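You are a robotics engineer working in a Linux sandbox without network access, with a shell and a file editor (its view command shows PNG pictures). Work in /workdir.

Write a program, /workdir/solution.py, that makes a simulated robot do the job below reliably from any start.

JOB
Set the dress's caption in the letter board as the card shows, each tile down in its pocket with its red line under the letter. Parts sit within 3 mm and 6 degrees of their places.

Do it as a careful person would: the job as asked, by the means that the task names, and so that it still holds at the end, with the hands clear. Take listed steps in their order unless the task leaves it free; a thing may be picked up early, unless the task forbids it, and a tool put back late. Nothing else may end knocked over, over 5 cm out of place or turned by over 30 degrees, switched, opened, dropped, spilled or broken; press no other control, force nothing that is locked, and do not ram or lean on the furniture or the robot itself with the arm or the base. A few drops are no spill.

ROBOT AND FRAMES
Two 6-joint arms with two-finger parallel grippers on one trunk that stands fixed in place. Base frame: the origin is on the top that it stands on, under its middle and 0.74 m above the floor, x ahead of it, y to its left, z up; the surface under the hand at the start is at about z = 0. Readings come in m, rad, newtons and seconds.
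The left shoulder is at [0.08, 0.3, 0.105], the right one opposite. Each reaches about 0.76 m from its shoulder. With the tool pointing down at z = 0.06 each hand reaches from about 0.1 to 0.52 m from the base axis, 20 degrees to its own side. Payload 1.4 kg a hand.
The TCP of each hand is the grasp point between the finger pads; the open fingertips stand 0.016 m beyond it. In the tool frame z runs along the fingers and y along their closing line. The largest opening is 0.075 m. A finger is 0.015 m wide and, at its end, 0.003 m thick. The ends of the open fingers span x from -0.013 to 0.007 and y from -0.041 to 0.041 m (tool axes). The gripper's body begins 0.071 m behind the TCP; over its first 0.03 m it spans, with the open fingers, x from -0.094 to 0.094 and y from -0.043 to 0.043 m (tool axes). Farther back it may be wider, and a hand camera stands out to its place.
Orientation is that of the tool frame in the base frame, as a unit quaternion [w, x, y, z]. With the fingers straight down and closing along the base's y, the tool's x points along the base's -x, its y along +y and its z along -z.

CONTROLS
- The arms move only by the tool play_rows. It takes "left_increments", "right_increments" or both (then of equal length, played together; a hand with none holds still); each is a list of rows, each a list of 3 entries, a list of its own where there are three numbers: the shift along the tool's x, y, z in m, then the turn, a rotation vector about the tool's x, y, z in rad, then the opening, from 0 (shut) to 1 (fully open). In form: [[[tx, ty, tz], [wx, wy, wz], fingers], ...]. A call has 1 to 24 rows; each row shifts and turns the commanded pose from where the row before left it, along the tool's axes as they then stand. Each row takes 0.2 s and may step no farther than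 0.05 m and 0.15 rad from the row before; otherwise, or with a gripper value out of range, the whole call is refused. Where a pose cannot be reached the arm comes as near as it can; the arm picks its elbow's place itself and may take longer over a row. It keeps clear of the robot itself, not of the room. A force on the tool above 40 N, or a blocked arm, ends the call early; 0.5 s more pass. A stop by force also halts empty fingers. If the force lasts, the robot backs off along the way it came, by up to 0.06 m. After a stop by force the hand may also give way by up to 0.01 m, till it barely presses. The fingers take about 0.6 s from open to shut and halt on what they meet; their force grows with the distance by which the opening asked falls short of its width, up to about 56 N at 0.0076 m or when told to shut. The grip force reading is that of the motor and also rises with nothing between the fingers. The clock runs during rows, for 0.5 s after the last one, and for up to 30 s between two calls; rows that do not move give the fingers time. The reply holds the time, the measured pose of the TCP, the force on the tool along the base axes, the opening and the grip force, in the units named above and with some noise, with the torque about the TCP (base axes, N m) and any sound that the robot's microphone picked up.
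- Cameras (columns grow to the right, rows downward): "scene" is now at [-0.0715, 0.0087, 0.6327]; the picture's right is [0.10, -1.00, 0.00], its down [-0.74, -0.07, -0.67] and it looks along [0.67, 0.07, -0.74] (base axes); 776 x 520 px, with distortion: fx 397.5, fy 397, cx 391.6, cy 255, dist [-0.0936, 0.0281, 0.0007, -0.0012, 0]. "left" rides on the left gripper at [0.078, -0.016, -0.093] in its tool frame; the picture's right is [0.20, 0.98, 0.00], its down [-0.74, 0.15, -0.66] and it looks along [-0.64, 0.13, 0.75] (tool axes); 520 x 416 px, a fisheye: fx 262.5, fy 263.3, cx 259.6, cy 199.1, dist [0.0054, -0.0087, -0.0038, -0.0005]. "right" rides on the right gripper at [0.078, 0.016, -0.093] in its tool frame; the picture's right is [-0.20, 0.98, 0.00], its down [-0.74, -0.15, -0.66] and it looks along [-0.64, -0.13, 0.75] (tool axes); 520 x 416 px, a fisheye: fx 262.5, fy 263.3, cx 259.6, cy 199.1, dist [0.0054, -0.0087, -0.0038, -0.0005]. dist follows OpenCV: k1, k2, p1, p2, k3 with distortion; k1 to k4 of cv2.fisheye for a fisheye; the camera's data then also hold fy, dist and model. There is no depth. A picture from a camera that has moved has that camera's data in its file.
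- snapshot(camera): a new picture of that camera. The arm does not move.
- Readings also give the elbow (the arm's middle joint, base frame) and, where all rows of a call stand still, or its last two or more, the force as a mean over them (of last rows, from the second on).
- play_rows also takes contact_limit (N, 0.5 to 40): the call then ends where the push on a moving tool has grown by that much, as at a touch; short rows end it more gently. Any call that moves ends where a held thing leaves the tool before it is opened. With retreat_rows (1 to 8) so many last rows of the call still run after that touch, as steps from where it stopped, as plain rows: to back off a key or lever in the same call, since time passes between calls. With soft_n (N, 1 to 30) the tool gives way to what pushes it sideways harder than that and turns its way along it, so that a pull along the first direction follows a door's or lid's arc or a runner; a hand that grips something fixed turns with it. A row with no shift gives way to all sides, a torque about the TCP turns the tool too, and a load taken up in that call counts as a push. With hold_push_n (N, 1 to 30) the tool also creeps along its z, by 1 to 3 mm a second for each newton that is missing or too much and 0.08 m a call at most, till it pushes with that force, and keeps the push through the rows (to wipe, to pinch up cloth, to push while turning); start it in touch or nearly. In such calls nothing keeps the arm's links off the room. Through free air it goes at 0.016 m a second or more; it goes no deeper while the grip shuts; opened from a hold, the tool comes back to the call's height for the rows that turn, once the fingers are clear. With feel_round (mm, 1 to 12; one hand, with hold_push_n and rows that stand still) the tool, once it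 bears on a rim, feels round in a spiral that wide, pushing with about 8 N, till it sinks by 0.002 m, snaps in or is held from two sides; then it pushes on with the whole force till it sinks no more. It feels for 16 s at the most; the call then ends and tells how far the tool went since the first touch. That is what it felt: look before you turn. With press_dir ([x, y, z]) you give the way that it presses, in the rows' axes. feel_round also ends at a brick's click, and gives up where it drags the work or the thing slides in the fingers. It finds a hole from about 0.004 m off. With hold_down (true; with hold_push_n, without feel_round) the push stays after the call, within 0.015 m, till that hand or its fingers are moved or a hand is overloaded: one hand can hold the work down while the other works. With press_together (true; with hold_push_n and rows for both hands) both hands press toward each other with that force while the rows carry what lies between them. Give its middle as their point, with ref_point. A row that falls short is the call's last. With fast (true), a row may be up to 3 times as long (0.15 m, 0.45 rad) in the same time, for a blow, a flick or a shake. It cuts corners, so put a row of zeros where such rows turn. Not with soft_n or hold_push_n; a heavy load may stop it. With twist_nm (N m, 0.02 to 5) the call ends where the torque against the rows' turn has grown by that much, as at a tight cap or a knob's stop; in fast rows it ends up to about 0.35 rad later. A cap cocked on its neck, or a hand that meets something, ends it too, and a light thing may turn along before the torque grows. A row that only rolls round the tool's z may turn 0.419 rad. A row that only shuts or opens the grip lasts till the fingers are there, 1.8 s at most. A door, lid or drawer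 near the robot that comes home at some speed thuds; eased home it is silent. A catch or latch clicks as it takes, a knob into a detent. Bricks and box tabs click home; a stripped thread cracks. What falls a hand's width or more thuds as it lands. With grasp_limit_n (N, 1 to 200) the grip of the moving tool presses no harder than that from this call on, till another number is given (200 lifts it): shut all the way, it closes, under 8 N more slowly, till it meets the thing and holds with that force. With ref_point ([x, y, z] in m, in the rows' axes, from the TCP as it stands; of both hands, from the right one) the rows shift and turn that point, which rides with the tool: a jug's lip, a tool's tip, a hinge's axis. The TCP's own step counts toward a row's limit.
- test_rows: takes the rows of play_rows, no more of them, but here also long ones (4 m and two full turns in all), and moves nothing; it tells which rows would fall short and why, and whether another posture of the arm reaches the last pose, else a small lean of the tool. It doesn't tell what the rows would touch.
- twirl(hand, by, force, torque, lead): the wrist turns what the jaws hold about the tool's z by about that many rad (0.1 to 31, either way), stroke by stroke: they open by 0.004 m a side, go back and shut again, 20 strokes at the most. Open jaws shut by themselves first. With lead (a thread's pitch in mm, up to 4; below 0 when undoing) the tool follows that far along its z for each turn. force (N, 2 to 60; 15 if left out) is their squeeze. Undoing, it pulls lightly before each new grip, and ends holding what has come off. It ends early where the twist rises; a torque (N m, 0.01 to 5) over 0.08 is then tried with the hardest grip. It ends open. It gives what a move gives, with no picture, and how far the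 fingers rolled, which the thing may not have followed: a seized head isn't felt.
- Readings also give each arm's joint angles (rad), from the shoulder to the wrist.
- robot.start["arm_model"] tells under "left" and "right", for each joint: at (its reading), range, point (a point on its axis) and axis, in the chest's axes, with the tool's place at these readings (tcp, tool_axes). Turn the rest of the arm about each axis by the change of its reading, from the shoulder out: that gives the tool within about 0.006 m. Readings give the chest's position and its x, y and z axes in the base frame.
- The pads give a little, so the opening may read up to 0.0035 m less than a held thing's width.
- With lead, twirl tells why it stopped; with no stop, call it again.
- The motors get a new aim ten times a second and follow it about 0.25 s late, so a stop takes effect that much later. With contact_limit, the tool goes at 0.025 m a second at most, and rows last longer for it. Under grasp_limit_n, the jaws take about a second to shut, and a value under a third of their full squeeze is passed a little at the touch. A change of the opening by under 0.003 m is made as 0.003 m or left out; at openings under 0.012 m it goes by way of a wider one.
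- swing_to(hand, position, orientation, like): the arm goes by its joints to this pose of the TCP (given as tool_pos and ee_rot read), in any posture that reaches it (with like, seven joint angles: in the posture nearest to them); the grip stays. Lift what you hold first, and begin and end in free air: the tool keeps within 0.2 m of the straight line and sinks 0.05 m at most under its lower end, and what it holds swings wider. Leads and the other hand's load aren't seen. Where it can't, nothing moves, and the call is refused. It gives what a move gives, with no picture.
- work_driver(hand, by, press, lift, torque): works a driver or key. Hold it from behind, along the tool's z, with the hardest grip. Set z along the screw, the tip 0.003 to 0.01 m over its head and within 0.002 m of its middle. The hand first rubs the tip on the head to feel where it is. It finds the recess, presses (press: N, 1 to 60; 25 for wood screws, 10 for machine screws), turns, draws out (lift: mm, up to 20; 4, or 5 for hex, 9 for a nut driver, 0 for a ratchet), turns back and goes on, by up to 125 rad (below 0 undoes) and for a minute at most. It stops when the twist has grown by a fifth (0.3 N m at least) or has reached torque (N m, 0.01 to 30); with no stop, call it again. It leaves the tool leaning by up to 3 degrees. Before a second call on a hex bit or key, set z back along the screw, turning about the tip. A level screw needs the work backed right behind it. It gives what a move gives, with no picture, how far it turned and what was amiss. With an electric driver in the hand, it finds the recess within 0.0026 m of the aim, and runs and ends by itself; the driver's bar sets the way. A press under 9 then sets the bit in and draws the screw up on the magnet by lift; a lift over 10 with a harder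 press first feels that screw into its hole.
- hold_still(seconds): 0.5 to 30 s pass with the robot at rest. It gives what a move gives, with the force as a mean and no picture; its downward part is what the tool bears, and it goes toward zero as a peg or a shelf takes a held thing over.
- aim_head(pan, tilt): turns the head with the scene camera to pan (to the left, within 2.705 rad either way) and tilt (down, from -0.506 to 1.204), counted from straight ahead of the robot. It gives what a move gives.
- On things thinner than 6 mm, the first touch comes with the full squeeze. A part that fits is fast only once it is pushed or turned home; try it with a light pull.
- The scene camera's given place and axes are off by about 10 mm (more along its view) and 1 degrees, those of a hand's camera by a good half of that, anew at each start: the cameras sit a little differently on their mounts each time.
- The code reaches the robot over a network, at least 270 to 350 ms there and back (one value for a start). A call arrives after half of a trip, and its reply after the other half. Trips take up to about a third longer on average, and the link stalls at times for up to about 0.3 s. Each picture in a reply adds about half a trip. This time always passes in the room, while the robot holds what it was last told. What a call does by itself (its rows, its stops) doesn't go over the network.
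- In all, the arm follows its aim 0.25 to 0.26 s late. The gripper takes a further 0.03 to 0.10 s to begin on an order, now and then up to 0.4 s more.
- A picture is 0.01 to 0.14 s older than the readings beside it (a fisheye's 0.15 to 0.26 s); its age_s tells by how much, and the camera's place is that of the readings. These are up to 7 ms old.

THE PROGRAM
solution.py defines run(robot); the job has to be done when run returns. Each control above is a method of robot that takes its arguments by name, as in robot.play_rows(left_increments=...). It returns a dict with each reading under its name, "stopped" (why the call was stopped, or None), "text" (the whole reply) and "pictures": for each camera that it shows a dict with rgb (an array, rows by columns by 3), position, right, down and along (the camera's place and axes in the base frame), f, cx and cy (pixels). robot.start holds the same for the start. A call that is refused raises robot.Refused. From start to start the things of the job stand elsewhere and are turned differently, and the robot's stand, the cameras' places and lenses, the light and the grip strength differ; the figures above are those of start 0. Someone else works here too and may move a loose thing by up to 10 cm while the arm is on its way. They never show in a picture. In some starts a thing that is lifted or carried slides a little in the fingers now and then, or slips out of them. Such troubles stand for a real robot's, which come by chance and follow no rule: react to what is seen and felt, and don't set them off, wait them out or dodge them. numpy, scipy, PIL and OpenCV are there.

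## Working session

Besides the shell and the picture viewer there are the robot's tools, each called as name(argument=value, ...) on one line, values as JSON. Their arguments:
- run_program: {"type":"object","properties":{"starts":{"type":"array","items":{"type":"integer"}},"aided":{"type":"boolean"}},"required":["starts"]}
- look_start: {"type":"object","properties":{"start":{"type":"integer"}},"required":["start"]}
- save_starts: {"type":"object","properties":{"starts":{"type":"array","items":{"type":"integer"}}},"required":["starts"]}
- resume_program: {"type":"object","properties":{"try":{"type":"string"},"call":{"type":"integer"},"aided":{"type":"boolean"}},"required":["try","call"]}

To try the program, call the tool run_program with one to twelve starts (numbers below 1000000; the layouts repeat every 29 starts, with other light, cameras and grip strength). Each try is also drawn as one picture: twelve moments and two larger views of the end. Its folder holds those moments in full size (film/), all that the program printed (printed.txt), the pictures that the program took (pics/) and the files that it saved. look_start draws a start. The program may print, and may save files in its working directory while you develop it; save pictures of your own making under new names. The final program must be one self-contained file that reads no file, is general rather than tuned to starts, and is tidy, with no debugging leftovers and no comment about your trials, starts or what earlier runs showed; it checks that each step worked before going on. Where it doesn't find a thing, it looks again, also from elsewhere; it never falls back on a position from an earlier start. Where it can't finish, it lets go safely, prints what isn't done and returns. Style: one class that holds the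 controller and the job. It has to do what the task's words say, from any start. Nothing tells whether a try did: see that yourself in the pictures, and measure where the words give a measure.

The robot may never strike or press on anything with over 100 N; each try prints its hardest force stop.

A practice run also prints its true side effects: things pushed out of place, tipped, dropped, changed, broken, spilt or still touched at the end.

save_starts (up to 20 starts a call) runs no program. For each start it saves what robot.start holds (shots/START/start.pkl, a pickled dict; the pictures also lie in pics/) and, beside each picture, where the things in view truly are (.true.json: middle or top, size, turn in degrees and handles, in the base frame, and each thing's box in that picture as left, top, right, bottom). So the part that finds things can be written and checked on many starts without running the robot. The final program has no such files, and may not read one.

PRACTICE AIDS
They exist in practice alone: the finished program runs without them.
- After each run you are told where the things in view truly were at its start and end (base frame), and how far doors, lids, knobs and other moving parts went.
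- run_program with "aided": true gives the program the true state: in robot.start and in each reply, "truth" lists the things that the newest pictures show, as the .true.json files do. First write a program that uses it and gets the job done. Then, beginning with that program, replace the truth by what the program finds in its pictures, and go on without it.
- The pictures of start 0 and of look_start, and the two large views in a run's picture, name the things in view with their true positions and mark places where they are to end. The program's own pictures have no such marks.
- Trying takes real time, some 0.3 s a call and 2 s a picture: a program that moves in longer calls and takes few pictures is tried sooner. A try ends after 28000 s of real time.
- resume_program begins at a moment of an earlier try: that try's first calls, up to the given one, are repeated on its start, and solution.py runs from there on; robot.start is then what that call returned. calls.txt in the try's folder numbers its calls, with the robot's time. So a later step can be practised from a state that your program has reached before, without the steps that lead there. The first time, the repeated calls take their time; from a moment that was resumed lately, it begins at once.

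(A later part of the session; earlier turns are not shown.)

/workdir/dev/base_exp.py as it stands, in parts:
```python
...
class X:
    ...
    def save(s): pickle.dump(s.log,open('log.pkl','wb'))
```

View /workdir/dev/out/a.png

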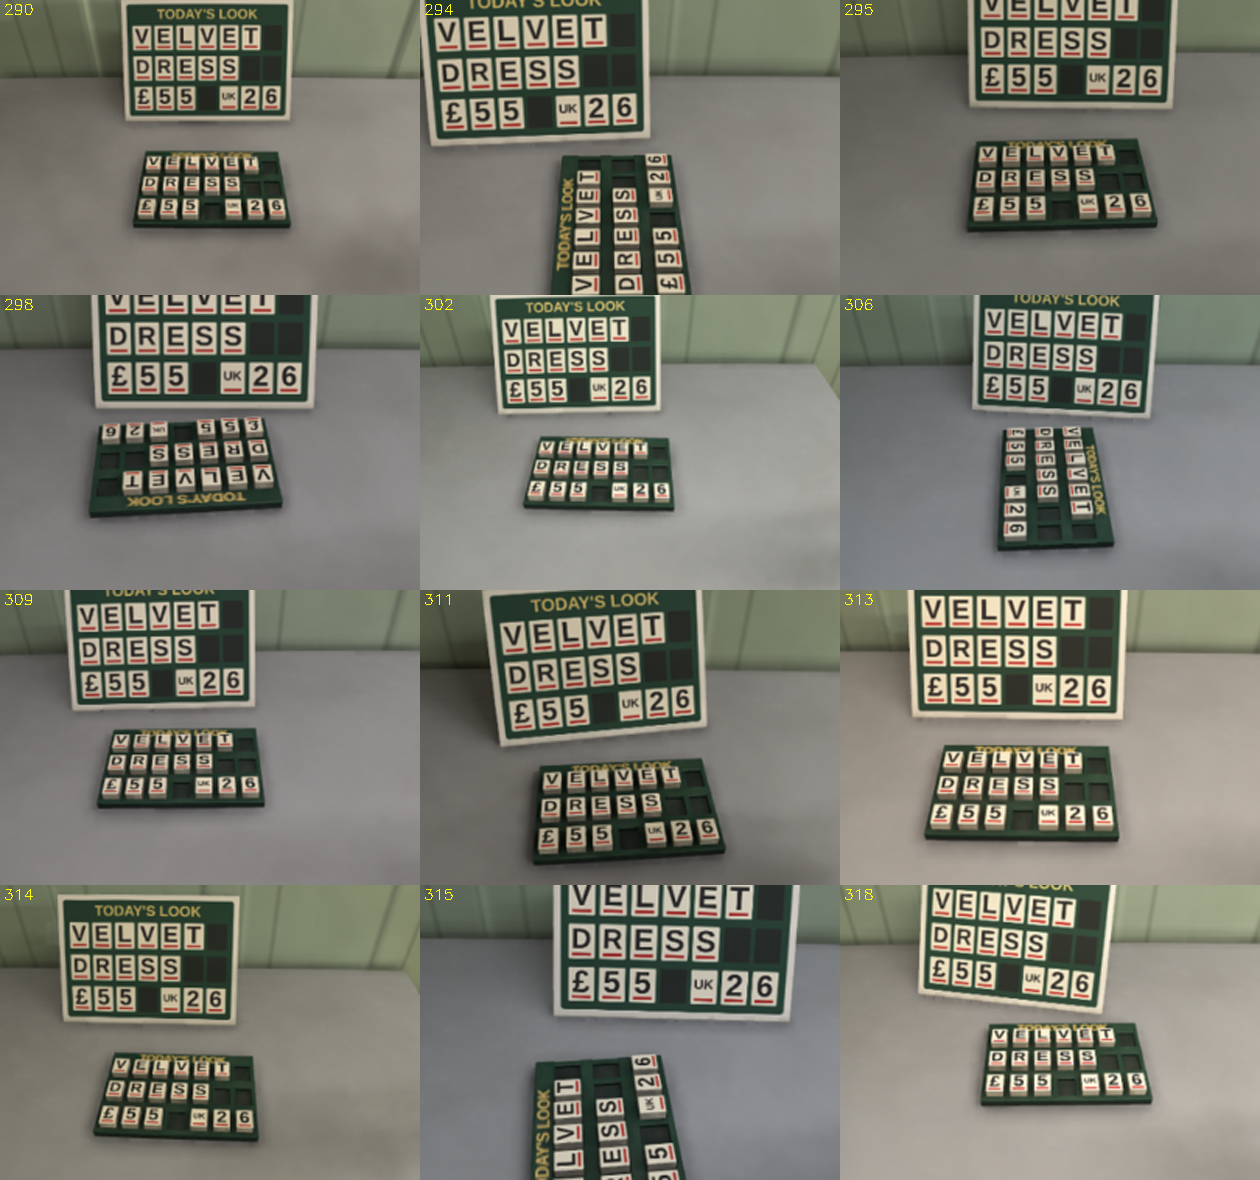

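View /workdir/dev/out/b.png

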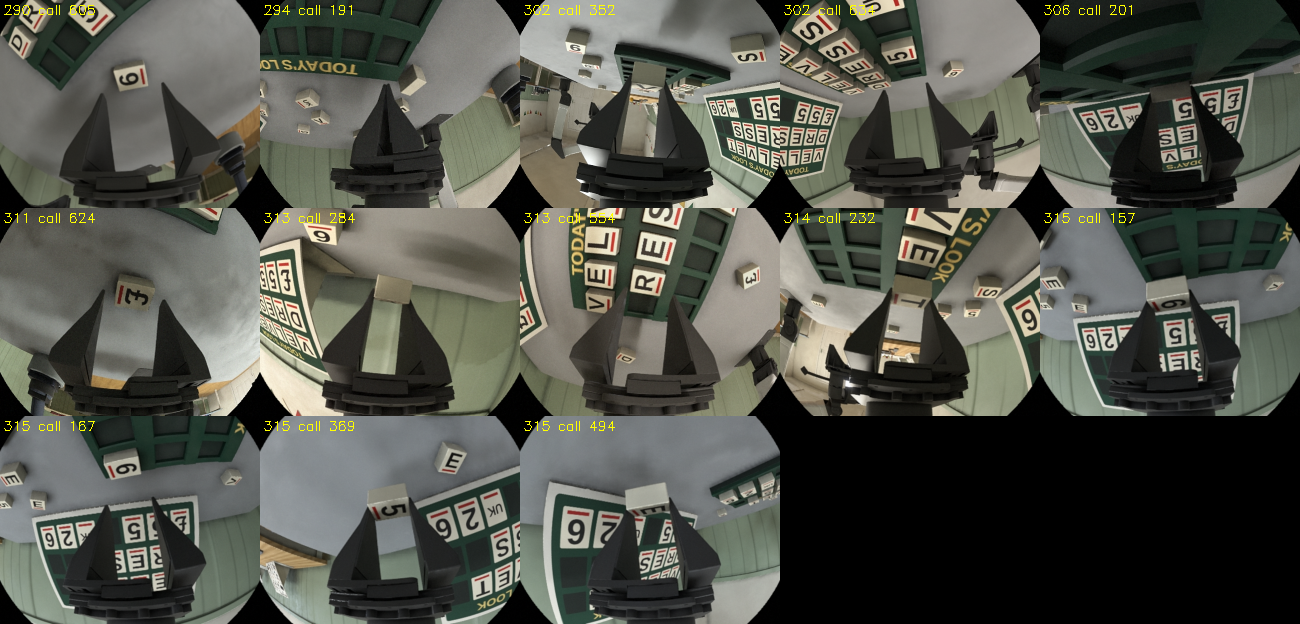

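```bash
cmp /workdir/runs/043_start318/solution.py /workdir/solution.py && echo "solution.py is the file that was run"
```

```text
solution.py is the file that was run
```

```bash
cd /workdir/dev; python - <<'E'
import glob,os,cv2,numpy as np
from PIL import Image
d='/workdir/runs/043_start294'; fs=sorted(glob.glob(d+'/pics/*.png'),key=lambda f:int(os.path.basename(f).split('_')[0]))[3:]
calls=[l.split()[3] for l in open(d+'/calls.txt')]; idx=[i+1 for i,c in enumerate(calls) if c=='snapshot']
k=max(j for j,c in enumerate(idx) if c<191); ims=[]
for j in range(k-2,k+18):
    im=cv2.resize(np.array(Image.open(fs[j]).convert('RGB')),(260,208)); cv2.putText(im,f'call {idx[j]} {os.path.basename(fs[j]).split("_")[1][:-4]}',(3,14),0,.45,(255,255,0),1); ims.append(im)
Image.fromarray(np.vstack([np.hstack(ims[i:i+5]) for i in range(0,20,5)])).save('out/b.png')
E
sed -n 183,193p ../runs/043_start294/calls.txt | tr '\n' ';'
```

```text
183 452.8 s play_rows;184 453.1 s snapshot;185 455.8 s play_rows;186 457.6 s play_rows;187 457.9 s snapshot;188 461.2 s play_rows;189 462.2 s swing_to;190 462.6 s snapshot;191 464.6 s hold_still;192 465.0 s snapshot;193 471.5 s play_rows;
```

View /workdir/dev/out/b.png

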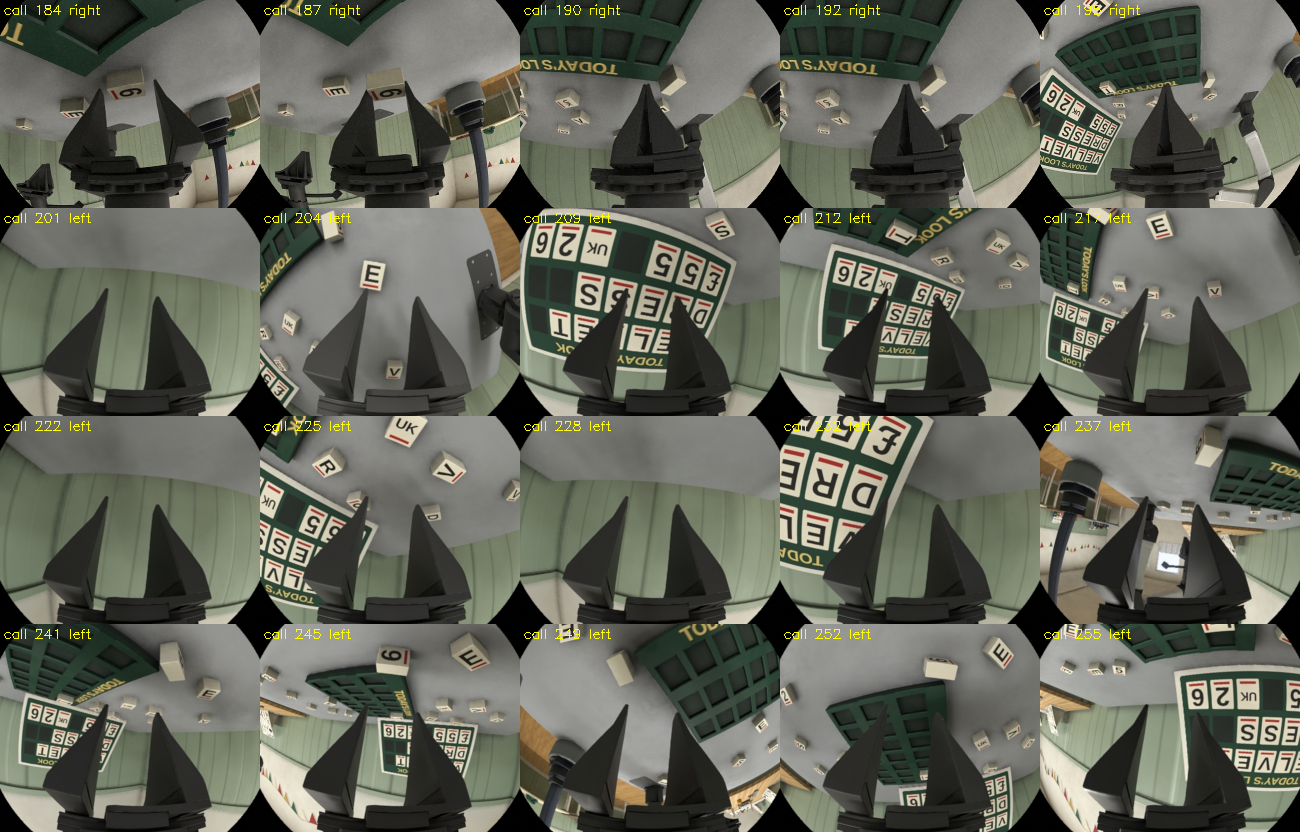

